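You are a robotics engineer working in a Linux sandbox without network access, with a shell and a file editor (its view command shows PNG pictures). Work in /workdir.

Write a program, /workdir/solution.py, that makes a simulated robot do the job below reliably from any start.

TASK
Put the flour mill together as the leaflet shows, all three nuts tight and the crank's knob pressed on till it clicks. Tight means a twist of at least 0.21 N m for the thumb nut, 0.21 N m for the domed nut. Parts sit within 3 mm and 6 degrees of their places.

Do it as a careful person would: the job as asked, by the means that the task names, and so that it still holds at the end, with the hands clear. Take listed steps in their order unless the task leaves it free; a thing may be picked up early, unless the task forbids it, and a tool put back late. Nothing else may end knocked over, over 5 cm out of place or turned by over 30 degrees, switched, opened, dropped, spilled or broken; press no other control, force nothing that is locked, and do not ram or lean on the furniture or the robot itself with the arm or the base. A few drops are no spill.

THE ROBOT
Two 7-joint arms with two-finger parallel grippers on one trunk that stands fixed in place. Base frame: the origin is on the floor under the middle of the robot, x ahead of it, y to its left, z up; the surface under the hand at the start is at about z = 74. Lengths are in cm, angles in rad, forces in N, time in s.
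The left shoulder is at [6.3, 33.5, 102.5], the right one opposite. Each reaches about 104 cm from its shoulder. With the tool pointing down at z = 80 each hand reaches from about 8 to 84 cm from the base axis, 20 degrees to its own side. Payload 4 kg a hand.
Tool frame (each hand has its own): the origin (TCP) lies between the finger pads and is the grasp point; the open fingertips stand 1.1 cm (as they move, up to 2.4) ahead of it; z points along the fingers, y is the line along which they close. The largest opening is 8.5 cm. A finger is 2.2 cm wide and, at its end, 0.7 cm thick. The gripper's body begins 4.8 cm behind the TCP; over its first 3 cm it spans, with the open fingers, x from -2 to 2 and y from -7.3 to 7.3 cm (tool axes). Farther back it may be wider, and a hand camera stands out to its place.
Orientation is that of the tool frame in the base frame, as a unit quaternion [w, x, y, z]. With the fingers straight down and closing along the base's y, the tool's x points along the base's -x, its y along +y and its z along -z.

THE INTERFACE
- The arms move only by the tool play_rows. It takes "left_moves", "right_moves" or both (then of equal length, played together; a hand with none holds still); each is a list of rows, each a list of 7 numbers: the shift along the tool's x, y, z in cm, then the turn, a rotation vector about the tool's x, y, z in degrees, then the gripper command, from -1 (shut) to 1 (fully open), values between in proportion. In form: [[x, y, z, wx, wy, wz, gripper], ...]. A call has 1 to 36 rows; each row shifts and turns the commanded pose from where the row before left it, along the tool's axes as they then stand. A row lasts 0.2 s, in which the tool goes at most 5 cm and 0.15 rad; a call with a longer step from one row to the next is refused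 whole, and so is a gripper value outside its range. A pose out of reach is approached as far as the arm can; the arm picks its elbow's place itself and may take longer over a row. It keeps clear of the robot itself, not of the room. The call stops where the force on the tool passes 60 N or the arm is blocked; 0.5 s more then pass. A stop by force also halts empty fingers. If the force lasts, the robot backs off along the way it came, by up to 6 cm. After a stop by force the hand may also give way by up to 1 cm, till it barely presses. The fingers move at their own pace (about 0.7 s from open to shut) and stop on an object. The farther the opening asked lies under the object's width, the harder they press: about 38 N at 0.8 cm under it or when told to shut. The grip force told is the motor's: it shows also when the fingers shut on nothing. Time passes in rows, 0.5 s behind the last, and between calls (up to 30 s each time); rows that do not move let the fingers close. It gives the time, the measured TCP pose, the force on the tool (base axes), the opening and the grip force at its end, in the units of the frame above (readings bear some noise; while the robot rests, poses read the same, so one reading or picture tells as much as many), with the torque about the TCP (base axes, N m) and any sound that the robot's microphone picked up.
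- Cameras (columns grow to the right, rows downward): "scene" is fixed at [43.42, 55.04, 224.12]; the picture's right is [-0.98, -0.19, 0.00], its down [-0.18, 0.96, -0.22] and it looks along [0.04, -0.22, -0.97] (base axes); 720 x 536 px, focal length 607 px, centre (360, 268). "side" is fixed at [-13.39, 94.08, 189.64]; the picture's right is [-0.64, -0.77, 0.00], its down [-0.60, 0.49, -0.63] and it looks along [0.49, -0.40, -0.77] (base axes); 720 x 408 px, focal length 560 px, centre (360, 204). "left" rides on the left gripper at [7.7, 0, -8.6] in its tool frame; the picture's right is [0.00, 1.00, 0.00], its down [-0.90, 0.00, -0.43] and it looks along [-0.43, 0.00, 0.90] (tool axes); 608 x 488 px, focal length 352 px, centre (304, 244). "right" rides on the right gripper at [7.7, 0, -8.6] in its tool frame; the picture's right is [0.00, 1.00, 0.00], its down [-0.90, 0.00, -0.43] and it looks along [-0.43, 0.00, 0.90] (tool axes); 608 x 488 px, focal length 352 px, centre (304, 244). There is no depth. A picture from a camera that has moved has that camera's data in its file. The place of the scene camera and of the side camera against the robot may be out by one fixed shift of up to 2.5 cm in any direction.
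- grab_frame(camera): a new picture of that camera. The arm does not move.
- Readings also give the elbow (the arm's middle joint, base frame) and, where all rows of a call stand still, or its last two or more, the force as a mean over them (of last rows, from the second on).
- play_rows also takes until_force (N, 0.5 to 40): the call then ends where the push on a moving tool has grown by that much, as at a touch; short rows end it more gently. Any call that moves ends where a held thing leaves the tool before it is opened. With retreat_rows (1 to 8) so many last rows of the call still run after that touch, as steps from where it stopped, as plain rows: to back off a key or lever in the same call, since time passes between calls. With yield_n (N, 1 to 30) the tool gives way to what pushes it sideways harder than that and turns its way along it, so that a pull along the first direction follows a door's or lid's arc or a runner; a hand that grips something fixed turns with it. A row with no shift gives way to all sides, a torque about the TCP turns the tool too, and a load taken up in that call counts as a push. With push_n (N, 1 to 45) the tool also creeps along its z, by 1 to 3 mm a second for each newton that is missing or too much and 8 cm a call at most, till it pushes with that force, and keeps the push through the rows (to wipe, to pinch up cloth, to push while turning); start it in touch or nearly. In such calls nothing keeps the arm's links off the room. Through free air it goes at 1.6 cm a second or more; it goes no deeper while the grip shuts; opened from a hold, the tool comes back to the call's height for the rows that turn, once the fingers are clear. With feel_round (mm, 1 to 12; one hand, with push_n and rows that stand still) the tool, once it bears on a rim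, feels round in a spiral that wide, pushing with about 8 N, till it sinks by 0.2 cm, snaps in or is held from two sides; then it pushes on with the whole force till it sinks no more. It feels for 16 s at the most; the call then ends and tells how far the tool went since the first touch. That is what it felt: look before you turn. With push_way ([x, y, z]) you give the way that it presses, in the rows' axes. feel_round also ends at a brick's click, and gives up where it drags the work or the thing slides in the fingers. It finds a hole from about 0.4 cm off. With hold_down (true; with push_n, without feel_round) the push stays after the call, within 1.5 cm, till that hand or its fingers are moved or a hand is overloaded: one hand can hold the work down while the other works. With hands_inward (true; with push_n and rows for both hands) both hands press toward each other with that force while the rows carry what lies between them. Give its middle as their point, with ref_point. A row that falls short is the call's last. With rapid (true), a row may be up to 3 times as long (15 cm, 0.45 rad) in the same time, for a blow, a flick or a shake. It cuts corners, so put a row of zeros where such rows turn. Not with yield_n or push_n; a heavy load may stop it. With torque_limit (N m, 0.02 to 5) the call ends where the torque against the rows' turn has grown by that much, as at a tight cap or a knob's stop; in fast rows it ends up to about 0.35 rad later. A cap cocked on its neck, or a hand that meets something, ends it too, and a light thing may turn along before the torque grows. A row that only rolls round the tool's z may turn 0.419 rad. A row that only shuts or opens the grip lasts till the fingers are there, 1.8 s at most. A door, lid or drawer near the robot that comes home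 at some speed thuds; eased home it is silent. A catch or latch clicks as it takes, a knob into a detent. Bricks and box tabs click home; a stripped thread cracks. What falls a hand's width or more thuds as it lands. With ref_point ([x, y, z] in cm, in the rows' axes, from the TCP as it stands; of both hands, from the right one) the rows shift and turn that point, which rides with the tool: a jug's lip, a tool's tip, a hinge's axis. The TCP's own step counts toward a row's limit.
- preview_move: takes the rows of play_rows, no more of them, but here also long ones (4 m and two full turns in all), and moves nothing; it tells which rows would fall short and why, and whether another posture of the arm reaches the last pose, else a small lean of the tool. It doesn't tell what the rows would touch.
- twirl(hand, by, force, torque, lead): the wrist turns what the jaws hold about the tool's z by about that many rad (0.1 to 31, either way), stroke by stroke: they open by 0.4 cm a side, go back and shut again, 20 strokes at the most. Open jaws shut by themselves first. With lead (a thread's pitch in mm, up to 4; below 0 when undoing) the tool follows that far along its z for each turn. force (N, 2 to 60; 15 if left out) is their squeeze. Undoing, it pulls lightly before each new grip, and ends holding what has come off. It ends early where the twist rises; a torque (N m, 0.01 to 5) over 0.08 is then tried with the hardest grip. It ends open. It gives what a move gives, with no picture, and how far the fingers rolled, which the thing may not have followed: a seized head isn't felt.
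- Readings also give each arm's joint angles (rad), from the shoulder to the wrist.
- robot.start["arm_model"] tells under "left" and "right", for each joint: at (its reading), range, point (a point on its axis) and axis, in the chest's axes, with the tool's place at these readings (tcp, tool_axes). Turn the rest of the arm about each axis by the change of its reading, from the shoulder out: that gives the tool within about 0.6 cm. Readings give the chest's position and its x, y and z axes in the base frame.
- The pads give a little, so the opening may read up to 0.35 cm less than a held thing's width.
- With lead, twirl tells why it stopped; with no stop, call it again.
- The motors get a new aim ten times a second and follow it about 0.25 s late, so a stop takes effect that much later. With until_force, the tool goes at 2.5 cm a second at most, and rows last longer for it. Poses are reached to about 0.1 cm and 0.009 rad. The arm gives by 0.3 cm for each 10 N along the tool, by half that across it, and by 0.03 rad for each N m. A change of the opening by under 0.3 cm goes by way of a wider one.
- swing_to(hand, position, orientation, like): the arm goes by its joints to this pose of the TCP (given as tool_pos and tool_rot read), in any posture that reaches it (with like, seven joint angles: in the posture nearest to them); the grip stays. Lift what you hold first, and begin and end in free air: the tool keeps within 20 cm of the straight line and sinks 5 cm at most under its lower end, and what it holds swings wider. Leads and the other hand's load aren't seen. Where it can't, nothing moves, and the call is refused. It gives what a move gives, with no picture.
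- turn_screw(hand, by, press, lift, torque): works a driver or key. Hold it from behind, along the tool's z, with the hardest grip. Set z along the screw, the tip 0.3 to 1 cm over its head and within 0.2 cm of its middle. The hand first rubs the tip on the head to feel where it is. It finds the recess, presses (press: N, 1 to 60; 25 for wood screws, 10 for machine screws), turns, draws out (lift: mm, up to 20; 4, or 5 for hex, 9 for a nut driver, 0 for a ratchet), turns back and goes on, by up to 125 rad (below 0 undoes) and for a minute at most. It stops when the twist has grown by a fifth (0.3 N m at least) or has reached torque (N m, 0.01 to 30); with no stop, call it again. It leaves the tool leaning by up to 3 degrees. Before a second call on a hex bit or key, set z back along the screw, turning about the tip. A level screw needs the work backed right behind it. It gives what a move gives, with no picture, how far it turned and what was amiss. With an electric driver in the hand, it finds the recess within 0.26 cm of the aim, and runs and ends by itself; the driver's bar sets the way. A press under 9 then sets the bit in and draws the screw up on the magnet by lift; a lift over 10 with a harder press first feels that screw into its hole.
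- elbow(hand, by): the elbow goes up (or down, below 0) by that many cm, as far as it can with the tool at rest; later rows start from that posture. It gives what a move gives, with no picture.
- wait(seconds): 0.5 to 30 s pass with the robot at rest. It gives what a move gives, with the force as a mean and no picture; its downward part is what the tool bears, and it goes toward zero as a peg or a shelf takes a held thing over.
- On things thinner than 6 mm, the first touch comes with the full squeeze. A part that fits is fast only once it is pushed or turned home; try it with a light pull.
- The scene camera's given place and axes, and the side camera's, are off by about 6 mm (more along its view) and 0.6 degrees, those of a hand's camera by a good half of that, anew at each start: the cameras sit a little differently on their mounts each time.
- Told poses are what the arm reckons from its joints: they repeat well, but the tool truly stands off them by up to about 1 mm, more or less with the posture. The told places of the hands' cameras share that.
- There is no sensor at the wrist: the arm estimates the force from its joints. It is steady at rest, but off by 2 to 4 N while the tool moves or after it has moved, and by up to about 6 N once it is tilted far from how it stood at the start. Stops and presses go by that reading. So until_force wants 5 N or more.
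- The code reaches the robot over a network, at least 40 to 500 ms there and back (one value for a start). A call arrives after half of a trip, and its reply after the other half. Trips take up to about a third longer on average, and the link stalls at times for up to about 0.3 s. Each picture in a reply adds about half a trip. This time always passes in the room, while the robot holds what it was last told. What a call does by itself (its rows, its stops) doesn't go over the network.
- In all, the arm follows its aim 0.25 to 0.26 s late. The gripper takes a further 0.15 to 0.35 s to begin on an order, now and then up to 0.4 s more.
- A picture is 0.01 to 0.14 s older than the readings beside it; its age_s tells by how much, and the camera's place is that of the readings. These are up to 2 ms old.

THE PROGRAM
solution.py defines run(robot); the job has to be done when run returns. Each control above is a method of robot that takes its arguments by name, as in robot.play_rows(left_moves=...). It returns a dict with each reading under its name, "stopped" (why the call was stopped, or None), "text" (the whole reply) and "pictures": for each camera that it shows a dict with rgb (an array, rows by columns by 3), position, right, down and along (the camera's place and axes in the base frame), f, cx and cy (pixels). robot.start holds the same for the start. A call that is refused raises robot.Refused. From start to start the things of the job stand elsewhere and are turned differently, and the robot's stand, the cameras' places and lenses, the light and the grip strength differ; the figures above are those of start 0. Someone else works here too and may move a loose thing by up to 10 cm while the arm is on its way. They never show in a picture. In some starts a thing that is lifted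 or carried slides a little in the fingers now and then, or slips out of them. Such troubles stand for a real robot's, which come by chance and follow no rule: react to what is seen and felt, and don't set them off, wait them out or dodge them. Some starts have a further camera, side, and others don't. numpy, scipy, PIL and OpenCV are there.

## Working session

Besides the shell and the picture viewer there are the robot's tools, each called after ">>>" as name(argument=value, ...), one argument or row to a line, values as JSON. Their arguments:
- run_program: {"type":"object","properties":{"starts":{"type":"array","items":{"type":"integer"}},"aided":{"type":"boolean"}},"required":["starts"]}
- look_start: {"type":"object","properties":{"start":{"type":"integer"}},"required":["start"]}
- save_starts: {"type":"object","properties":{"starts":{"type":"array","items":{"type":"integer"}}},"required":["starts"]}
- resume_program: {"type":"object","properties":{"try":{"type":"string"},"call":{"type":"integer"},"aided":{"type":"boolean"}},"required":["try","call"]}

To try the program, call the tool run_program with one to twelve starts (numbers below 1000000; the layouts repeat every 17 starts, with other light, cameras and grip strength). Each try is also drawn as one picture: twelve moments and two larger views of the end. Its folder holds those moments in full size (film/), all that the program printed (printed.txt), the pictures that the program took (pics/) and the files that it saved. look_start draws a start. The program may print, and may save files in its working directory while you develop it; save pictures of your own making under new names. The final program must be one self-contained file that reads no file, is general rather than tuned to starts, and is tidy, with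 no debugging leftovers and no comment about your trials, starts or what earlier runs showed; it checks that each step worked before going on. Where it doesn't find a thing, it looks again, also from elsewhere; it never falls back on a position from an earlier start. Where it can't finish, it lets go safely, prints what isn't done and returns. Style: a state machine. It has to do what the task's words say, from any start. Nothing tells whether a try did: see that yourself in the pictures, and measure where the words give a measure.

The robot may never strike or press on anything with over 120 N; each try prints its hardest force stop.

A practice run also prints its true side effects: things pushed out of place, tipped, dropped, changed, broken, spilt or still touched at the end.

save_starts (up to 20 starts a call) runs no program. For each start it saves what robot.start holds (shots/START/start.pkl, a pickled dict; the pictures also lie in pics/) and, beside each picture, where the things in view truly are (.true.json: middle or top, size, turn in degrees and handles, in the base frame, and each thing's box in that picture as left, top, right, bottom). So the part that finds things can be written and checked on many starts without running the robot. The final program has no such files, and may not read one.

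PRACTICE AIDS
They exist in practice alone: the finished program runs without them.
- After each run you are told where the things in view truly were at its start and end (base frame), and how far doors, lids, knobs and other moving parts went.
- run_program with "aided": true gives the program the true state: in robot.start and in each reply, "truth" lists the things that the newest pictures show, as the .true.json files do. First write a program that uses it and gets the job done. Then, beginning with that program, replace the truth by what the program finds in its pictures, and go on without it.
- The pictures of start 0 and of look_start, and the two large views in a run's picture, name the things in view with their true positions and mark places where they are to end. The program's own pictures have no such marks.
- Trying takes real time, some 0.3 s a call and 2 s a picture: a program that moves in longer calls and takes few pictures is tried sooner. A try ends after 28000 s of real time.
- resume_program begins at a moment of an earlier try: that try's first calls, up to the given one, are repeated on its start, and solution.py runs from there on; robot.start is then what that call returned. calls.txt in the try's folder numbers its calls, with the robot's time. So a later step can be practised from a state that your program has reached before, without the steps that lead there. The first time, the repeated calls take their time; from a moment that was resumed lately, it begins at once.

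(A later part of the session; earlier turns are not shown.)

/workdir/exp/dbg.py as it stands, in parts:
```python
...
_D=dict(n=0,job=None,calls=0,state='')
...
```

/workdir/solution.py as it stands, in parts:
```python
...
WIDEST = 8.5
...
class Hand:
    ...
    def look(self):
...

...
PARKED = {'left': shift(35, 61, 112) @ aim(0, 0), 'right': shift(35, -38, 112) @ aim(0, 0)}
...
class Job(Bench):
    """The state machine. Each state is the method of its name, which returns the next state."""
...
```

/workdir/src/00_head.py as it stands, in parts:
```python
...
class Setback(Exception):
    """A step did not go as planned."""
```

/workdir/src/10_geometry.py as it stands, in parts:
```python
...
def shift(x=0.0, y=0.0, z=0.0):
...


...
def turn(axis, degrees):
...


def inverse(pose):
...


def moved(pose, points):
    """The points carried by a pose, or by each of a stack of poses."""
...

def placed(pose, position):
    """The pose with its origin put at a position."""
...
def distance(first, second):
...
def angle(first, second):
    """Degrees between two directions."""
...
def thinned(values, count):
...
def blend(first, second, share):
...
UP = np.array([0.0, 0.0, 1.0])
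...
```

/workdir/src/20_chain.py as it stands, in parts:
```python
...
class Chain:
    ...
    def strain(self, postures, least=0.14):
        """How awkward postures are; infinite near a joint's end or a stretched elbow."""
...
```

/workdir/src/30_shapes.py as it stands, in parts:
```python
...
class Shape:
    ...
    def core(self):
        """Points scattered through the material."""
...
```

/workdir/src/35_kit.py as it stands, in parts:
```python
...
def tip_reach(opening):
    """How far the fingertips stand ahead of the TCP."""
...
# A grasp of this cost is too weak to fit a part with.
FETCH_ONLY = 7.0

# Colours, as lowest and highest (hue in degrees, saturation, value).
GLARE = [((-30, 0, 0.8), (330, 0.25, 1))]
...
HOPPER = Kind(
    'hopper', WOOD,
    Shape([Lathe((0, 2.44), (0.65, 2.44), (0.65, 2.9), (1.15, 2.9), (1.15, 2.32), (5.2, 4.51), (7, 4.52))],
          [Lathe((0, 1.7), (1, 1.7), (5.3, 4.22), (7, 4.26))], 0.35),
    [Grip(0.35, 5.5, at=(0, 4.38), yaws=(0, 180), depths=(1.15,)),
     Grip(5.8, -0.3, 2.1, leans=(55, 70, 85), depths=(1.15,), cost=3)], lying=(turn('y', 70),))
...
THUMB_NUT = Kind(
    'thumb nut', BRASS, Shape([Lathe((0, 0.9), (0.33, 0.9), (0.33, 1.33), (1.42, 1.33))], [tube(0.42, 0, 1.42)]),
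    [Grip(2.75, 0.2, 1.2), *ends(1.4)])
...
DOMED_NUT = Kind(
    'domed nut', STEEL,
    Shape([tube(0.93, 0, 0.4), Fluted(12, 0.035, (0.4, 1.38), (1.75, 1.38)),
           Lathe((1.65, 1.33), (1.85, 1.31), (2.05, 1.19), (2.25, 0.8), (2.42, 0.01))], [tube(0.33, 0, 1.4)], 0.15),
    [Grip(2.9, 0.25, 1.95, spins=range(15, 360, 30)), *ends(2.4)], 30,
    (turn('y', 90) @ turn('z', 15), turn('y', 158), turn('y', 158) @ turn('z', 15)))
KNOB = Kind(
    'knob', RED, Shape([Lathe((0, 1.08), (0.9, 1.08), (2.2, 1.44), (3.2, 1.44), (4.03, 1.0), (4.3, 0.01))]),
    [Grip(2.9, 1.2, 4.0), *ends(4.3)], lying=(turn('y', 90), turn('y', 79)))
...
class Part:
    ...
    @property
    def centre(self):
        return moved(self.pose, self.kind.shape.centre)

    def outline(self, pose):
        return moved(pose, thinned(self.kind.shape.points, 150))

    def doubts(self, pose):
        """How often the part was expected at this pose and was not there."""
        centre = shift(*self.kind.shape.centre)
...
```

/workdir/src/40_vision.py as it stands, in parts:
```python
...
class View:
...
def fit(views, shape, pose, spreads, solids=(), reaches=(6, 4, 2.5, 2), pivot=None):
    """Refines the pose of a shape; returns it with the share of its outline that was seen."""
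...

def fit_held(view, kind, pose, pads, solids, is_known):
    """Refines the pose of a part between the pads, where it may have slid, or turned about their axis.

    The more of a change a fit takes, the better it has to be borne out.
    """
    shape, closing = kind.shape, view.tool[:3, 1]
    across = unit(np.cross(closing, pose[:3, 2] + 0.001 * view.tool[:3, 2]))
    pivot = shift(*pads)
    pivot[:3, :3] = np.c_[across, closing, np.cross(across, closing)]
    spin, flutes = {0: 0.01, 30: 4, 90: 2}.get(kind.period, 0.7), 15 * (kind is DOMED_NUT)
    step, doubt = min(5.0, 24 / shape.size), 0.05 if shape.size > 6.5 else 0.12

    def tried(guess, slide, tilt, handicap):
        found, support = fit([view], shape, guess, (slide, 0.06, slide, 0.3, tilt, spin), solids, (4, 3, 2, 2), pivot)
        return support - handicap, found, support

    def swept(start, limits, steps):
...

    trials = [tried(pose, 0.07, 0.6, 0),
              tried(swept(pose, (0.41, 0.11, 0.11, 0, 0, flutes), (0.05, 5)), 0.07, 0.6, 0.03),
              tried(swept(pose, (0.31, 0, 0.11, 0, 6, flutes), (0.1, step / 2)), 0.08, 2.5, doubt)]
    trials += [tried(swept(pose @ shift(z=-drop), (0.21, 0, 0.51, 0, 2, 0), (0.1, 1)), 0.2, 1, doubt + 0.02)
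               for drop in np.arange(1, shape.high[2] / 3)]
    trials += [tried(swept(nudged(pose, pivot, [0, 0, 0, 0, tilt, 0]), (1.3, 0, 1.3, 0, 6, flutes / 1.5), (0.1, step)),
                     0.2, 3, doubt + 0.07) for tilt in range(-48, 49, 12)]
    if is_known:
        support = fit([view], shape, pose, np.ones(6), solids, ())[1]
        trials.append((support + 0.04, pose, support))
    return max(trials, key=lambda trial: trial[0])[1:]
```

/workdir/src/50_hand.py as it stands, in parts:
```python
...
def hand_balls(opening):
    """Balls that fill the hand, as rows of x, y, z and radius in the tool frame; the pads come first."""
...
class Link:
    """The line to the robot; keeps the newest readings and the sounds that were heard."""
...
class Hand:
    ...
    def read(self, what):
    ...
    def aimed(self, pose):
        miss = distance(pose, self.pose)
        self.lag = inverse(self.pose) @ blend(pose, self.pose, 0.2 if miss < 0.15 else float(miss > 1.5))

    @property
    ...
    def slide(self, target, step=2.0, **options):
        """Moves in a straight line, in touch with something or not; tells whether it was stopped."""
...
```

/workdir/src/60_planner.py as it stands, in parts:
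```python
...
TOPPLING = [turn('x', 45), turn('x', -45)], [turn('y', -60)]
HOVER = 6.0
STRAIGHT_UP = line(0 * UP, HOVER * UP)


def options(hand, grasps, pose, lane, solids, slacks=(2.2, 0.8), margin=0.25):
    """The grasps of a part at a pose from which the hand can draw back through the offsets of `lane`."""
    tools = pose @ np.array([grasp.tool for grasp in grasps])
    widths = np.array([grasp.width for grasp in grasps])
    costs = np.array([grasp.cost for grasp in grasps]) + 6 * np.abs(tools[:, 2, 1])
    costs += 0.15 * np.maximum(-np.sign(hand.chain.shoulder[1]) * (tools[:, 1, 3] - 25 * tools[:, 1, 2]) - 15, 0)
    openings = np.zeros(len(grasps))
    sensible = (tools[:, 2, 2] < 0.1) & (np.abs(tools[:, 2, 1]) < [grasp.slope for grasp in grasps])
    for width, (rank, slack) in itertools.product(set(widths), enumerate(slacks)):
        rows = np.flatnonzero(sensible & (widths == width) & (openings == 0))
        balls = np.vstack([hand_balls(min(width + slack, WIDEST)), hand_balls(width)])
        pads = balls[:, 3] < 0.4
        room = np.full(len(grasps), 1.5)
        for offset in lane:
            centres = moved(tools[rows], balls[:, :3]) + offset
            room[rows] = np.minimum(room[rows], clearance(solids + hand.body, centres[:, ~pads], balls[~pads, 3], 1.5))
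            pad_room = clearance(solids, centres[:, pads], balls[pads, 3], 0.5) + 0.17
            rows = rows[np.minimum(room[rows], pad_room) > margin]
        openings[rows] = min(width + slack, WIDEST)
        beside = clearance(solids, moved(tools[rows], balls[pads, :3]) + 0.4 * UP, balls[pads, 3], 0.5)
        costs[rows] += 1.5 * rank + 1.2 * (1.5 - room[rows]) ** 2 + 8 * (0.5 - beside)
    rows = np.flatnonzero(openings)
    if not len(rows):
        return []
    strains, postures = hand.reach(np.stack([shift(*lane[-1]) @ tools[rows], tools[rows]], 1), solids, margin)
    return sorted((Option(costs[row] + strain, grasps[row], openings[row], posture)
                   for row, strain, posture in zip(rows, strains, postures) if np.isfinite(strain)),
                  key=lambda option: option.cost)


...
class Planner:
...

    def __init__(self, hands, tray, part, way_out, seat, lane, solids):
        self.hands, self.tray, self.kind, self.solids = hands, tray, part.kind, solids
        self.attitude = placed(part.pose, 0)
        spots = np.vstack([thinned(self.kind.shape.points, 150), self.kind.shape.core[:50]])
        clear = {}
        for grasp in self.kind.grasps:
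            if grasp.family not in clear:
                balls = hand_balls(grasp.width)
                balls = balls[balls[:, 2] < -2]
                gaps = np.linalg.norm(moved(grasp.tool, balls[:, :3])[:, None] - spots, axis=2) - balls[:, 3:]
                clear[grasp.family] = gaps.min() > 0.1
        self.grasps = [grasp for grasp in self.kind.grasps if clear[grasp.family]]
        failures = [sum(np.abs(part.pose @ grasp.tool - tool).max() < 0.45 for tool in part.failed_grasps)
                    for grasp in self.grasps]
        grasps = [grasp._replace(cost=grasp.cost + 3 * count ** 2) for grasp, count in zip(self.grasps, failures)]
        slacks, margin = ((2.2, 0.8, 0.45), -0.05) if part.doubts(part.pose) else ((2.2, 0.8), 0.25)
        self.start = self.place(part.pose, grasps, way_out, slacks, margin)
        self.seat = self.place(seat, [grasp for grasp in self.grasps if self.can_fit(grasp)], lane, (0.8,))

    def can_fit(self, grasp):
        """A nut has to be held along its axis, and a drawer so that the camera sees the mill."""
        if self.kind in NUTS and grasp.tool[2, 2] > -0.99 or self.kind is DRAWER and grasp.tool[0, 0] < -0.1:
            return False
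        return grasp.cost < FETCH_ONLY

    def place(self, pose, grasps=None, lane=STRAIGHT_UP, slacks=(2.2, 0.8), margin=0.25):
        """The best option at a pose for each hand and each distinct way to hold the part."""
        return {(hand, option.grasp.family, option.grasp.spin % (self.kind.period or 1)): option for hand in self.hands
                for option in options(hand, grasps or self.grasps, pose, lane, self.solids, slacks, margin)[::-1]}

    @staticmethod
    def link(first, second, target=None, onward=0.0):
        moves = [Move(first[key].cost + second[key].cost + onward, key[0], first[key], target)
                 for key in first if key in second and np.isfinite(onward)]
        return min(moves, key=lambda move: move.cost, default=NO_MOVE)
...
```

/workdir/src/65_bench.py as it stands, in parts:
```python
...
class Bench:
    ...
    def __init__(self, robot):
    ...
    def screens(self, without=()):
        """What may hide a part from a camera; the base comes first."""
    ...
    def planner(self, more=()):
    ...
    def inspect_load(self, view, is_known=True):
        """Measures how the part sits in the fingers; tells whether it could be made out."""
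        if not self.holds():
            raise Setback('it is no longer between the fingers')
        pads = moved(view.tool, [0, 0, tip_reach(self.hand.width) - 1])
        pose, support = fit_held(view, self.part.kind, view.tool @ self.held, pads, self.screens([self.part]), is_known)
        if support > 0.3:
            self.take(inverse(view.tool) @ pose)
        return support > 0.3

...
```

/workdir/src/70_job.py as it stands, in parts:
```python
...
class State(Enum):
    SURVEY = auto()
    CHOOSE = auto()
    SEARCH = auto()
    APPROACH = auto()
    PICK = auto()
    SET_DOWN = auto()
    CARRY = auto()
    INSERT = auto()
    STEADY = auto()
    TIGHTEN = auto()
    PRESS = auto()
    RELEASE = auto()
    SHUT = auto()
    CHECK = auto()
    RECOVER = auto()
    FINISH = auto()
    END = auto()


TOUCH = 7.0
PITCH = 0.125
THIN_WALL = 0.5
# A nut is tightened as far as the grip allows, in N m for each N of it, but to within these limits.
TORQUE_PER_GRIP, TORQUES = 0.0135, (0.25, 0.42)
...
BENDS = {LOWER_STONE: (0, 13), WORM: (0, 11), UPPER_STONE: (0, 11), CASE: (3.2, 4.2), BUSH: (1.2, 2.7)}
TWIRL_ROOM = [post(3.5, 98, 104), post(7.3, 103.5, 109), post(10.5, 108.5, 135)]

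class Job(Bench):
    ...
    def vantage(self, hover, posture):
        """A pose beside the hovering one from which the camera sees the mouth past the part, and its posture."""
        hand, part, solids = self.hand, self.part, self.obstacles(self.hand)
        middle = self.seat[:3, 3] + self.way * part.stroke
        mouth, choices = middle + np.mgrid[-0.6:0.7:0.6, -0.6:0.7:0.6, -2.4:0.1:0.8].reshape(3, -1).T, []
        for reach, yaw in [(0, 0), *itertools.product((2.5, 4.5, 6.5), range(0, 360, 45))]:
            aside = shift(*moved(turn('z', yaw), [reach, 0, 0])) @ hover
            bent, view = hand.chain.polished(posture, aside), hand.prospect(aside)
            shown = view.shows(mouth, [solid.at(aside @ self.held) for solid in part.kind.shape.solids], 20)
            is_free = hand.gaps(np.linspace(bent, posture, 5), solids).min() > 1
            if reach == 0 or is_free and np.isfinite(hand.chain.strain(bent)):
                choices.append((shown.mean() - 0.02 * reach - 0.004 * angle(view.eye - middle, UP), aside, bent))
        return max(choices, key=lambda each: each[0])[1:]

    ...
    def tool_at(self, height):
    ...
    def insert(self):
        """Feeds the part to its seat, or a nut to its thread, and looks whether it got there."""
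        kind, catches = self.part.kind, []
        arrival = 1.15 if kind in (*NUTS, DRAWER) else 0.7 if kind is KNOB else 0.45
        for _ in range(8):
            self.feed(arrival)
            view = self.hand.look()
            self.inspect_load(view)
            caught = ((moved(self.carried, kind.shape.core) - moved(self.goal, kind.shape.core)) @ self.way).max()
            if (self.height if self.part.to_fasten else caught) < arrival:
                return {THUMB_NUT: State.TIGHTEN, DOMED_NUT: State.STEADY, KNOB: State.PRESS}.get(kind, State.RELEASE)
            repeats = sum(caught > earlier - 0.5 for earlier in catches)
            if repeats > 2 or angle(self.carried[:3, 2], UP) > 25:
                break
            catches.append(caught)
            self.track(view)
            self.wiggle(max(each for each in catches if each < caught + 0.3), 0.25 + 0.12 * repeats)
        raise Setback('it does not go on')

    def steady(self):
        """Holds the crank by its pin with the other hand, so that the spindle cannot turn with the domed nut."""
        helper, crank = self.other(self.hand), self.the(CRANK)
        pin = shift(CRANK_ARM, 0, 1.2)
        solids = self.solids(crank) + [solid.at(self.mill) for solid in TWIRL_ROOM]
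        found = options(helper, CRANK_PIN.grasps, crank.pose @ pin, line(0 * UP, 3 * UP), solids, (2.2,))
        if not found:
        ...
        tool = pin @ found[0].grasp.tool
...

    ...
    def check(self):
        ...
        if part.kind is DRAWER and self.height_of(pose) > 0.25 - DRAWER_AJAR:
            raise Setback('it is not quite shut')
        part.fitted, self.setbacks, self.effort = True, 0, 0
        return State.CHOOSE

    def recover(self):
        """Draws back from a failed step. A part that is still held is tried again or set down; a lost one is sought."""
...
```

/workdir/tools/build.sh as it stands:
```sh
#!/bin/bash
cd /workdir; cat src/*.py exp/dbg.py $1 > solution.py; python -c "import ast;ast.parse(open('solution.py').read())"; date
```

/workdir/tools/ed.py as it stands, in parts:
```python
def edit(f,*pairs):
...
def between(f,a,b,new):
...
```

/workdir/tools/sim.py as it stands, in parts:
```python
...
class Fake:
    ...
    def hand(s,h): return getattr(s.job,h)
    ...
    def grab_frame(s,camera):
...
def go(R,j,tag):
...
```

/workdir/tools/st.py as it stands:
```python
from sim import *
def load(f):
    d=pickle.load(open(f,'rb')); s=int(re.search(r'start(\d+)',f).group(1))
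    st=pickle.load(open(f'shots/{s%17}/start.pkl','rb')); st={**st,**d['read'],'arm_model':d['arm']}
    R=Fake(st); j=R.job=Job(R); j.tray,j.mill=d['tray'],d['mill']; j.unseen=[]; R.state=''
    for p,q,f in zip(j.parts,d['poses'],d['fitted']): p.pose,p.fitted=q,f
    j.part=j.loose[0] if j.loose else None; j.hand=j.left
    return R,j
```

```bash
cd /workdir && n=$(grep -n "SETBACK approach domed" runs/017_start1544/log.txt | head -1 | cut -d: -f1); grep "found domed\|found knob" runs/017_start1544/log.txt | head; sed -n "$((n-4)),$((n+40))p" runs/017_start1544/log.txt | grep -v " swing \|look v" | cut -c1-170; grep -h "found domed" runs/01[2457]_*/log.txt | sed 's/.*array//' | awk '!s[$0]++' | tr -d ' \n' | cut -c1-1500
```

```text
    found domed nut (array([-12.3 , -12.67,  75.95]), 5)
    found knob (array([-10.55, -46.66,  76.15]), 0)
    found domed nut (array([-12.24, -12.71,  76.41]), 0)
    fit measure CRANK sup 0.54 c [-0.02 -4.64 99.17] d [ 0.    0.01 -0.  ] rot [-0.   0.   0.5] yaw -90.0 tilt 0.0
    likeness 0.55
CHOOSE crank cpu 185 {'wswing_to': 440, 'wgrab_frame': 89, 'wplay_rows': 866, 'wtwirl': 776}
APPROACH domed nut cpu 185 
!! SETBACK approach domed nut no grasp suits it
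RECOVER domed nut cpu 185 
SEARCH domed nut cpu 185 
  #528 1494s l play_1  [-17.26 -21.97  95.96] F [ 0  2 -1] w 8.53   
    seen domed nut 0.55 [-12.2 -12.7  76.4] t0 | 0.48 [-12.2 -12.6  76.3] t6 | 0.47 [-12.2 -12.6  76.3] t6 |
  #562 1566s r play_1  [ -0.24 -25.26  97.44] F [-1  1 -1] w 8.53   
([-4.58,-36.17,76.41]),0)([-4.54,-36.13,76.41]),0)([-4.47,-35.96,76.41]),0)([-4.37,-35.96,76.41]),0)([4.82,-46.75,75.21]),0)([7.17,-25.43,76.41]),0)([7.09,-25.45,76.41]),0)([-10.14,-41.98,76.41]),0)([-12.9,-41.94,76.41]),0)([-12.77,-41.89,76.41]),0)([-5.59,-23.05,76.41]),0)([-5.61,-23.08,76.41]),0)([12.92,-27.66,75.21]),0)([12.9,-27.6,75.21]),0)([10.72,-34.65,75.21]),0)([10.67,-34.65,75.21]),0)([3.7,-47.24,75.22]),7)([3.69,-47.3,75.21]),0)([3.46,-47.33,75.21]),0)([3.72,-47.33,75.21]),0)([3.4,-47.34,75.21]),0)([3.83,-47.3,75.21]),0)([3.84,-47.3,75.21]),0)([3.78,-47.24,75.26]),7)([7.67,-45.25,75.21]),0)([7.77,-45.14,75.21]),0)([7.77,-45.21,75.21]),0)([7.8,-45.23,75.21]),0)([-4.87,-46.25,75.21]),0)([4.82,-46.76,75.21]),0)([-4.57,-36.,76.41]),0)([3.57,-47.27,75.21]),0)([0.09,-0.05,99.9]),0)([-7.78,-29.15,76.41]),0)([10.11,-26.07,75.21]),0)([12.55,-15.25,75.51]),27)([22.63,-10.96,75.26]),157)([12.88,-27.89,75.43]),30)([13.04,-27.76,75.27]),158)([7.09,-29.84,76.41]),0)([4.65,-26.86,76.41]),0)([7.05,5.3,76.59]),90)([10.54,-25.,75.53]),35)([-14.6,-1.41,76.51]),149)([7.65,-45.29,75.21]),0)([6.24,-45.55,75.21]),0)([-12.23,-12.57,76.41]),0)([-12.61,-12.66,76.41]),0)([-4.93,-46.23,75.21]),0)([4.8,-46.67,75.21]),0)([-4.54,-36.01,76.41]),0)([7.14,-25.47,76.41]),0)([3.52,-47.28,75.21]),0)([-0.94,-54.3,75.21]),0)([-17.35,-10.07,76.41]),0)([-7.87,-29.08,76.41]),0)([10.16,-26.02,75.21]),0)([12.43,-15.18,75.31]),150)([-10.08,-42.02,76.41]),0)([-5.61,-23.09,76.41]),0)([12.77,-27.8,75.34]),148)([
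```

```bash
cd /workdir && export OMP_NUM_THREADS=1 OPENBLAS_NUM_THREADS=1 && cat tools/ed.py && cat > /tmp/e.py <<'E'
exec(open('tools/ed.py').read())
edit('src/50_hand.py',('''        miss = distance(pose, self.pose)
        self.lag = inverse(self.pose) @ blend(pose, self.pose, 0.2 if miss < 0.15 else float(miss > 1.5))
''','''        """The aim is taken to lie no farther from the tool than the force accounts for."""
        tool, give = self.pose, 0.07 + 0.05 * np.maximum(np.abs(self.read('ft_force')) - 2.5, 0)
        pose = blend(pose, tool, 0.2 if distance(pose, tool) < 1.5 else 1)
        self.lag = inverse(tool) @ placed(pose, np.clip(pose[:3, 3], tool[:3, 3] - give, tool[:3, 3] + give))
'''))
edit('src/40_vision.py',('''def fit_held(view, kind, pose, pads, solids, is_known):
    """Refines the pose of a part between the pads, where it may have slid, or turned about their axis.

    The more''','''def fit_held(view, kind, pose, width, solids, is_known):
    """Refines the pose of a part between the pads, where it may have slid, or turned about their axis.

    One that is pinched by a thin wall may also sag. The more'''),
('''    pivot = shift(*pads)
''','''    pivot = view.tool @ shift(z=tip_reach(width) - 1)
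'''),
('''    def tried(guess, slide, tilt, handicap):
        found, support = fit([view], shape, guess, (slide, 0.06, slide, 0.3, tilt, spin)''','''    def tried(guess, slide, tilt, handicap, sag=0.3):
        found, support = fit([view], shape, guess, (slide, 0.06, slide, sag, tilt, spin)'''),
('''    if is_known:
        support''','''    if width < THIN_WALL:
        trials += [tried(guess, 0.15, 2, 0.01, 2)
                   for guess in (pose, swept(pose, (0.31, 0.11, 0.51, 12, 6, 0), (0.1, 1.5)))]
    if is_known:
        support'''))
edit('src/65_bench.py',('''        pads = moved(view.tool, [0, 0, tip_reach(self.hand.width) - 1])
        pose, support = fit_held(view, self.part.kind, view.tool @ self.held, pads, self.screens([self.part]), is_known)
''','''        pose, support = fit_held(view, self.part.kind, view.tool @ self.held, self.hand.width,
                                 self.screens([self.part]), is_known)
'''))
edit('src/35_kit.py',('FETCH_ONLY = 7.0\n','FETCH_ONLY = 7.0\nTHIN_WALL = 0.7\n'))
edit('src/70_job.py',('THIN_WALL = 0.5\n',''),
('    STEADY = auto()\n','    CENTRE = auto()\n    STEADY = auto()\n'),
('''                return {THUMB_NUT: State.TIGHTEN, DOMED_NUT: State.STEADY, KNOB: State.PRESS}.get(kind, State.RELEASE)
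''','''                return AFTER_INSERTING.get(kind, State.RELEASE)
'''),
('''TWIRL_ROOM = ''','''AFTER_INSERTING = {HOPPER: State.CENTRE, THUMB_NUT: State.TIGHTEN, DOMED_NUT: State.STEADY, KNOB: State.PRESS}
TWIRL_ROOM = '''),
('''    def steady(self):
''','''    def centre(self):
        """Shifts the hopper, and with it the case, to the middle of their play."""
        self.lead_in = np.zeros(3)
        self.hand.slide(self.tool_at(self.height), 0.1, until_force=TOUCH)
        return State.RELEASE

    def steady(self):
'''),
('''            raise Setback('it is not quite shut')
''','''            raise Setback('it is not quite shut')
        if part.kind is HOPPER and distance(pose, self.home) > 0.2 + 0.02 * self.setbacks:
            self.setbacks += 1
            return State.APPROACH
'''))
between('src/60_planner.py','''    def __init__(self, hands, tray''','''    def can_fit''','''    def __init__(self, hands, tray, part, way_out, seat, lane, solids):
        self.hands, self.tray, self.kind, self.solids = hands, tray, part.kind, solids
        self.attitude = placed(part.pose, 0)
        self.grasps = self.workable(self.kind.grasps)
        self.start = self.picks(part, self.grasps, way_out)
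        for rank, skew in enumerate(SKEWS if part.doubts(part.pose) else ()):
            if sum(option.cost < 20 for option in self.start.values()) > 3:
                break
            grasps = self.workable([skewed(grasp, skew, rank) for grasp in self.kind.grasps])
            found = self.picks(part, grasps, way_out)
            self.start.update(found)
            self.grasps += [grasp for grasp in grasps if any(grasp.family == family for _, family, _ in found)]
        self.seat = self.place(seat, [grasp for grasp in self.grasps if self.can_fit(grasp)], lane, (0.8,))

    def workable(self, grasps):
        """The grasps in which the part keeps clear of the hand's body."""
        spots, clear = np.vstack([thinned(self.kind.shape.points, 150), self.kind.shape.core[:50]]), {}
        for grasp in grasps:
            if grasp.family not in clear:
                balls = hand_balls(grasp.width)
                balls = balls[balls[:, 2] < -2]
                gaps = np.linalg.norm(moved(grasp.tool, balls[:, :3])[:, None] - spots, axis=2) - balls[:, 3:]
                clear[grasp.family] = gaps.min() > 0.1
        return [grasp for grasp in grasps if clear[grasp.family]]

    def picks(self, part, grasps, way_out):
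        """The options where the part rests. Grasps that failed cost more, and after a miss less room has to do."""
        failures = [sum(np.abs(part.pose @ grasp.tool - tool).max() < 0.45 for tool in part.failed_grasps)
                    for grasp in grasps]
        grasps = [grasp._replace(cost=grasp.cost + 3 * count ** 2) for grasp, count in zip(grasps, failures)]
        slacks, margin = ((2.2, 0.8, 0.45), -0.05) if part.doubts(part.pose) else ((2.2, 0.8), 0.25)
        return self.place(part.pose, grasps, way_out, slacks, margin)

''')
edit('src/60_planner.py',('''HOVER = 6.0
''','''# Small changes to a grasp that may get the hand into a tight spot.
SKEWS = [shift(x) @ turn('y', lean) @ turn('x', tilt)
         for tilt, lean, x in itertools.product((0, 8, -8), (0, 5, -5), (0, 0.6, -0.6))][1:]
HOVER = 6.0
'''),('''def options(''','''def skewed(grasp, skew, rank):
    """The grasp with the hand shifted and turned about its fingertips."""
    tips = shift(z=tip_reach(grasp.width))
    return grasp._replace(tool=grasp.tool @ tips @ shift(z=-0.1) @ skew @ inverse(tips), cost=grasp.cost + FETCH_ONLY + 1,
                          family=(*grasp.family, rank), slope=grasp.slope + 0.15)


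def options('''))
E
python /tmp/e.py; sed -n 60,75p src/60_planner.py; cat > /tmp/t1.py <<'E'
import sys; sys.path.insert(0,'tools')
from st import *
R,j=load('runs/017_start1029/s0932.pkl'); p=j.part; p.missed_at.append(p.pose); t0=time.time()
S=j.planner().start; print([(k[0].name,k[1][1:],round(float(o.cost),1),round(float(o.opening),2)) for k,o in S.items()],time.time()-t0)
sys.argv.append('-v'); go(R,j,'x')
E
python /tmp/t1.py; python tools/mc.py
```

```text
def edit(f,*pairs):
    s=open(f).read()
    for a,b in pairs:
        assert a in s,(f,a)
        s=s.replace(a,b)
    open(f,'w').write(s)
def between(f,a,b,new):
    s=open(f).read(); i=s.index(a); j=s.index(b,i+1) if b else len(s)
    open(f,'w').write(s[:i]+new+s[j:])
    room = clearance(standing, moved(tray, spots)[:, None], enough=3.5 + kind.shape.size / 2)
    merit = room - 0.1 * np.abs(spots[:, 1])
    if away_from is not None:
        gaps = np.linalg.norm(moved(tray, spots)[:, None] - away_from, axis=2).min(1)
        merit[np.minimum(np.abs(spots[:, 1]) - 11, gaps - 6) < kind.shape.size / 2] = -np.inf
    for _ in range(4):
        best = spots[merit.argmax()]
        merit[np.linalg.norm(spots - best, axis=1) < 7] = -np.inf
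        yield best


class Planner:
    """Finds the next move that brings a part nearer to its seat: straight there, or to a free spot of the tray."""

    def __init__(self, hands, tray, part, way_out, seat, lane, solids):
        self.hands, self.tray, self.kind, self.solids = hands, tray, part.kind, solids
[('left', (0, 0, 0, 1.15, 1), 13.6, 4.95), ('left', (0, 0, 0, 1.15, 2), 10.9, 4.95), ('left', (0, 0, 0, 1.15, 3), 9.6, 4.95), ('left', (0, 0, 15, 0.45, 6), 12.0, 4.95), ('left', (0, 0, 15, 1.15, 6), 10.0, 4.95)] 7.497938394546509
x 15s calls 27 looks 5  thu:l0 thu:l0 !!carry thumb nut: the left arm stopped short limit:thumb:carry
0 9 7s 11 bridge bar [18.1  6.3 74.5] tilt 180 ax 75 yaw 0
1 1 14s | 2 1 30s | 3 1 4s | 4 1 3s | 5 1 9s | 
```

```bash
cd /workdir && export OMP_NUM_THREADS=1 OPENBLAS_NUM_THREADS=1 && cat > /tmp/t1.py <<'E'
import sys; sys.path.insert(0,'tools')
from st import *
R,j=load('runs/017_start1029/s0932.pkl'); p=j.part; p.missed_at.append(p.pose); t0=time.time()
c=Link.call
def cc(s,control,**a):
    r=c(s,control,**a)
    if control!='grab_frame': print(R.state,control,moved(inverse(j.mill),j.left.pose[:3,3]).round(2),j.left.read('joint angles').round(2),round(angle(j.left.pose[:3,2],-UP),1))
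    return r
Link.call=cc
sys.argv.append('-v'); go(R,j,'x'); print(j.left.chain.low,j.left.chain.high)
E
python /tmp/t1.py | tail -14
```

```text
set_down play_rows [-14.86  16.32  77.77] [-0.07  0.72  0.01  1.79  0.12  0.59 -1.16] 5.0
set_down play_rows [-14.86  16.32  83.87] [-0.08  0.61 -0.    1.75  0.11  0.74 -1.14] 5.0
approach swing_to [-15.03  15.97  83.78] [-0.12  0.63 -0.    1.71 -0.    0.81 -1.01] 0.0
approach play_rows [-15.03  15.97  83.78] [-0.12  0.63 -0.    1.71 -0.    0.81 -1.01] 0.0
pick play_rows [-15.03  15.97  82.78] [-0.12  0.65  0.    1.71 -0.    0.78 -1.01] 0.0
pick play_rows [-15.03  15.97  77.78] [-0.12  0.74  0.    1.75 -0.    0.66 -1.01] 0.0
pick play_rows [-15.03  15.97  77.78] [-0.12  0.74  0.    1.75 -0.    0.66 -1.01] 0.0
pick play_rows [-15.03  15.97  77.78] [-0.12  0.74  0.    1.75 -0.    0.66 -1.01] 0.0
pick play_rows [-15.03  15.97  83.78] [-0.12  0.63  0.    1.71 -0.    0.81 -1.01] 0.0
carry swing_to [-15.03  15.97 104.  ] [-0.12  0.41  0.    1.36 -0.    1.37 -1.01] 0.0
carry swing_to [ -4.78  -8.16 104.  ] [ 0.31  0.76  0.    0.75  0.    1.63 -2.22] 0.3
carry swing_to [ -0.03  -9.7  100.33] [ 0.3   1.36  0.04 -0.49 -0.04  2.27 -2.24] 0.3
x 15s calls 27 looks 5  thu:l0 thu:l0 !!carry thumb nut: the left arm stopped short limit:thumb:carry
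[-3.054 -2.199 -3.054  0.035 -3.054 -2.042 -3.054] [3.054 2.199 3.054 2.531 3.054 2.042 3.054]
```

```bash
cd /workdir && export OMP_NUM_THREADS=1 OPENBLAS_NUM_THREADS=1 && cat > /tmp/e.py <<'E'
exec(open('tools/ed.py').read())
edit('src/70_job.py',('''            is_free = hand.gaps(np.linspace(bent, posture, 5), solids).min() > 1
            if reach == 0 or is_free and np.isfinite(hand.chain.strain(bent)):
''','''            is_reached = np.isfinite(hand.chain.strain(bent)) and distance(hand.chain.tool(bent), aside) < 0.05
            if reach == 0 or is_reached and hand.gaps(np.linspace(bent, posture, 5), solids).min() > 1:
'''))
edit('src/60_planner.py',('''    tips = shift(z=tip_reach(grasp.width))
    return grasp._replace(tool=grasp.tool @ tips @ shift(z=-0.1) @ skew @ inverse(tips), cost=grasp.cost + FETCH_ONLY + 1,
                          family=(*grasp.family, rank), slope=grasp.slope + 0.15)
''','''    reach = tip_reach(grasp.width)
    return grasp._replace(tool=grasp.tool @ shift(z=reach - 0.1) @ skew @ shift(z=-reach), slope=grasp.slope + 0.15,
                          cost=grasp.cost + FETCH_ONLY + 1, family=(*grasp.family, rank))
'''))
E
python /tmp/e.py; python /tmp/t1.py | tail -2; tools/build.sh; grep -n "#7[6-9] " runs/017_start1029/log.txt | cut -c1-60; sed -n 76,80p runs/017_start1029/calls.txt; grep -n -A3 "^APPROACH hopper" runs/017_start1853/log.txt | head -4; grep -n -B2 -A3 "^PICK stone case" runs/017_start926/log.txt | cut -c1-80; grep -n -B4 "^PICK hopper" runs/017_start1853/log.txt | head -5 | cut -c1-80;
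```

```text
x 29s calls 187 looks 36  thu:l0 thu:l0 cra:r55 cra:l25 dom:l25 dom:l0 kno:l55 kno:r70 kno:l15
[-3.054 -2.199 -3.054  0.035 -3.054 -2.042 -3.054] [3.054 2.199 3.054 2.531 3.054 2.042 3.054]
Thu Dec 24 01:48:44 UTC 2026
115:  #77 174s l swing  [ 8.71  6.24 94.14] F [ 0  0 -1] w 8
121:  #79 180s l play_1  [ 8.75  6.26 94.19] F [ 0  1 -1] w 
76 172.5 s grab_frame
77 174.0 s swing_to
78 174.1 s grab_frame
79 179.9 s play_rows
80 181.5 s swing_to
619:APPROACH hopper cpu 107 
620-  #340 771s l play_1  [ -0.77  -0.35 106.94] F [-2  1 -1] w 2.55   {'head pan, tilt': [0.375, 0.962]}
621-  #341 774s l swing  [  7.39   5.4  103.21] F [-1  3 -2] w 2.55   {'head pan, tilt': [0.375, 0.962]}
622-  #342 778s l swing  [-10.55  20.89  97.06] F [2 2 0] w 2.55   {'head pan, tilt': [0.375, 0.962]}
538-    likeness 0.80
539-    move right cost 10.2 fam (0, 0, 70, 1.15) w 5.9 spin 75 open 8.1 -> None
540:PICK stone case cpu 94 
541-  #304 799s r play_2  [-14.15  28.31  84.19] F [0 2 0] w 8.08   
542-  #305 802s r play_11 {'until_force': 8} [-14.13  28.39  79.17] F [0 2 0] w 
543-  #306 804s r play_2  [-14.11  28.38  79.2 ] F [0 2 1] w 8.08   
625-    fit measure HOPPER sup 0.90 c [-13.9   18.02  78.7 ] d [ 0.05 -0.02 -0. 
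626-    fit measure HOPPER sup 0.90 c [-13.9   18.02  78.7 ] d [ 0.05 -0.02 -0. 
627-    likeness 0.90
628-    move left cost 2.2 fam (0, 0, 35, 1.15) w 0.35 spin 300 open 2.6 -> None
629:PICK hopper cpu 108 
```

```bash
cd /workdir && ls exp; tail -30 runs/016_start308/solution.py | cut -c1-200; head -c 600 runs/016_start308/printed.txt; ls runs/017_start1853/s*.pkl runs/017_start926/s*.pkl runs/017_start1235/s*.pkl| tr '\n' ' ' | sed 's/runs.017_start//g'
```

```text
base.py
dbg.py
drop.py
e1.py
e2.py
e3.py
e4.py
e9.py
present.py
tq.py
tw.py
        for _ in range(4):
            stops = self.route(self.chain.polished(posture, target), solids)
            if stops is None:
                self.slide(shift(z=4) @ self.pose, 0.5, until_force=8)
            elif all(self.swing(stop, self.chain.links(stop[None])[2][0]) for stop in stops[:-1]):
                break
        else:
            raise Setback(f'the {self.name} arm has no clear way')
        if stops:
            self.swing(stops[-1], target)
        if opening is not None and opening > self.opening:
            self.grip(opening)

def run(robot):
    np.set_printoptions(precision=2,suppress=True,linewidth=200)
    link=Link(robot); C=Chain(ARM,np.array(robot.start['chest position']))
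    rd=lambda: np.array(link.readings['left_joint angles'])
    a=rd(); b=np.array(GOAL); print(a)
    def go(q,tag,like=True):
        P=C.links(q[None])[2][0]
        try:
            t=link.readings['time_s']; r=link.call('swing_to',hand='left',position=P[:3,3].tolist(),orientation=quaternion(P),**({'like':q.tolist()} if like else {}))
            print(tag,'ok',q,'->',rd(),r['stopped'],round(r['time_s']-t,1)); return True
        except Setback as e: print(tag,'NO',q); return False
    for s in (1,.85,.7,.55,.4,.25,.1):
        if go(a+s*(b-a),f'out {s}'):
            if not go(a,'  back'): go(a+[0,0,0,0,-.2,.2,0],'  back2'); go(a,'  back3')

ARM={'at': [0.01902, 0.30473, 0.70651, 1.36083, -0.19478, 1.54723, -2.47174], 'range': [[-3.05433, 3.05433], [-2.19911, 2.19911], [-3.05433, 3.05433], [0.03491, 2.53073], [-3.05433, 3.05433], [-2.0420
GOAL=[-1.56, 0.403, -0.401, 2.238, 1.681, -0.73, -0.67]
[-0.93  0.57 -0.19  1.84  1.1   0.28  0.11]
out 1 NO [-1.56  0.4  -0.4   2.24  1.68 -0.73 -0.67]
out 0.85 NO [-1.46  0.43 -0.37  2.18  1.59 -0.58 -0.55]
out 0.7 NO [-1.37  0.45 -0.34  2.12  1.51 -0.43 -0.44]
out 0.55 ok [-1.27  0.48 -0.31  2.06  1.42 -0.28 -0.32] -> [-1.28  0.48 -0.31  2.06  1.41 -0.28 -0.31] None 3.5
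  back ok [-0.93  0.57 -0.19  1.84  1.1   0.28  0.11] -> [-0.93  0.57 -0.2   1.84  1.09  0.28  0.13] None 2.5
out 0.4 ok [-1.18  0.5  -0.28  2.    1.33 -0.13 -0.2 ] -> [-1.17  0.5  -0.26  2.    1.37 -0.13 -0.24] None 2.2
  back ok [-0.93  0.57 -0.19  1.84  1.1   0.28  0.11] -> [-1235/s0052.pkl 1235/s0085.pkl 1235/s0108.pkl 1235/s0140.pkl 1235/s0163.pkl 1235/s0185.pkl 1235/s0204.pkl 1235/s0233.pkl 1235/s0264.pkl 1235/s0298.pkl 1235/s0314.pkl 1235/s0377.pkl 1235/s0403.pkl 1235/s0426.pkl 1235/s0449.pkl 1235/s0471.pkl 1235/s0493.pkl 1235/s0521.pkl 1235/s0540.pkl 1235/s0566.pkl 1235/s0587.pkl 1235/s0620.pkl 1235/s0650.pkl 1853/s0052.pkl 1853/s0085.pkl 1853/s0103.pkl 1853/s0136.pkl 1853/s0158.pkl 1853/s0179.pkl 1853/s0200.pkl 1853/s0220.pkl 1853/s0256.pkl 1853/s0280.pkl 1853/s0306.pkl 1853/s0339.pkl 1853/s0433.pkl 1853/s0455.pkl 1853/s0479.pkl 1853/s0502.pkl 1853/s0523.pkl 1853/s0545.pkl 1853/s0572.pkl 1853/s0592.pkl 1853/s0616.pkl 1853/s0636.pkl 1853/s0655.pkl 1853/s0685.pkl 1853/s0714.pkl 1853/s0743.pkl 926/s0053.pkl 926/s0091.pkl 926/s0130.pkl 926/s0155.pkl 926/s0178.pkl 926/s0199.pkl 926/s0232.pkl 926/s0259.pkl 926/s0293.pkl 926/s0335.pkl 926/s0336.pkl 926/s0366.pkl 926/s0396.pkl 926/s0425.pkl 926/s0454.pkl 926/s0480.pkl 926/s0507.pkl 926/s0529.pkl 926/s0556.pkl 926/s0584.pkl 926/s0605.pkl 926/s0639.pkl 926/s0669.pkl 
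```

```bash
cd /workdir && cat > tools/res.py <<'E'
"""python tools/res.py RUN START SNUM NPARTS: builds a resume harness that fits NPARTS more parts; prints call number"""
import sys,pickle,base64,glob
run,start,n,k=map(int,sys.argv[1:5]); r=f'runs/{run:03d}_start{start}'
raw=open(f'{r}/s{n:04d}.pkl','rb').read(); d=pickle.loads(raw); t=d['read']['time_s']
C=[l.split() for l in open(r+'/calls.txt') if l[0].isdigit()]
print(r,min((c for c in C if c[3]!='grab_frame'),key=lambda c:abs(float(c[1])-t)),t)
src=''.join(open(f).read() for f in sorted(glob.glob('src/*.py')))+open('exp/dbg.py').read()
open('solution.py','w').write(src+f'''
import base64
def run(robot):
    d=pickle.loads(base64.b64decode({base64.b64encode(raw)!r}))
    class R:
        def __getattr__(s,n): return getattr(robot,n)
    r=R(); r.start={{**d['read'],**robot.start,'arm_model':d['arm'],'pictures':{{c:robot.grab_frame(camera=c)['pictures'][c] for c in('left','right')}}}}
    j=_D['job']=Job(r); j.tray,j.mill=d['tray'],d['mill']; j.unseen=[]
    for p,q,f in zip(j.parts,d['poses'],d['fitted']): p.pose,p.fitted=q,f
    for h,c in zip(j.hands,d['corr']): h.correction=c; h.opening=min(h.width,WIDEST); h.look()
    j.hand=max(j.hands,key=lambda h:distance(h.pose,PARKED[h.name])); n=len(j.loose)-{k}
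    ch=Job.choose
    Job.survey=lambda s:State.CHOOSE
    Job.choose=lambda s:State.FINISH if len(s.loose)<=n else ch(s)
    j.run()
''')
E
python tools/res.py 17 1029 78 1
```

```text
runs/017_start1029 ['77', '174.0', 's', 'swing_to'] 174.0
```

>>> resume_program(
  try="017_start1029",
  call=77,
)

```text
start 1029: the program ran to its end; ended at 411 s after 113 calls; force stops 0; side effects: none; picture: runs/018_start1029/film.png
truly, at the start (base frame, cm): flour drawer middle [68.6, 39.7, 76.9], turned -90.0 degrees; flour drawer middle [68.6, 48.9, 76.9], turned -90.0 degrees; bronze bearing middle [57.9, -8.8, 76.4], turned -6.0 degrees; spindle middle [71.0, 5.3, 84.8], turned -90.0 degrees; lower millstone middle [71.0, 59.0, 76.1], turned -90.0 degrees; feed worm middle [61.1, 68.5, 75.5], turned 102.0 degrees; upper millstone middle [50.0, 68.9, 75.4], turned 32.0 degrees; stone case middle [54.5, 51.5, 77.9], turned -90.0 degrees; hopper middle [54.5, 40.5, 78.7], turned -90.0 degrees; black pillar middle [71.0, -2.0, 81.1], turned -90.0 degrees; black pillar middle [71.0, -8.8, 81.1], turned -90.0 degrees; bridge bar middle [51.7, -5.5, 76.5], turned -90.0 degrees; white bush middle [51.5, 12.7, 76.7], turned -155.0 degrees; crank middle [75.5, 0.9, 77.0], turned 92.0 degrees; thumb nut middle [59.2, 8.3, 75.9], turned 79.0 degrees; thumb nut middle [79.5, 21.5, 74.7], turned -174.0 degrees
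truly, at the end (base frame, cm): flour drawer middle [65.9, 27.2, 77.9], turned -90.0 degrees; flour drawer middle [68.6, 48.9, 76.9], turned -90.0 degrees; bronze bearing middle [57.9, -8.8, 76.4], turned -6.0 degrees; spindle middle [71.0, 5.3, 84.8], turned -90.0 degrees; lower millstone middle [71.0, 59.0, 76.1], turned -90.0 degrees; feed worm middle [61.1, 68.5, 75.5], turned 102.0 degrees; upper millstone middle [50.0, 68.9, 75.4], turned 32.0 degrees; stone case middle [54.5, 51.5, 77.9], turned -90.0 degrees; hopper middle [54.5, 40.5, 78.7], turned -90.0 degrees; black pillar middle [71.0, -2.0, 81.1], turned -90.0 degrees; black pillar middle [71.0, -8.8, 81.1], turned -90.0 degrees; bridge bar middle [51.7, -5.5, 76.5], turned -90.0 degrees; white bush middle [51.5, 12.7, 76.7], turned -155.0 degrees; crank middle [75.5, 0.9, 77.0], turned 92.0 degrees; thumb nut middle [59.2, 8.3, 75.9], turned 79.0 degrees; thumb nut middle [77.7, 31.5, 74.7], turned -60.0 degrees
pick, drawer: the left hand stopped short
pick, drawer: the left hand stopped short
The drawer has left the fingers.
Not done: drawer, bearing, spindle, lower millstone, feed worm, upper millstone, stone case, hopper, pillar, pillar, bridge bar, bush, thumb nut, thumb nut, crank, domed nut, knob
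```

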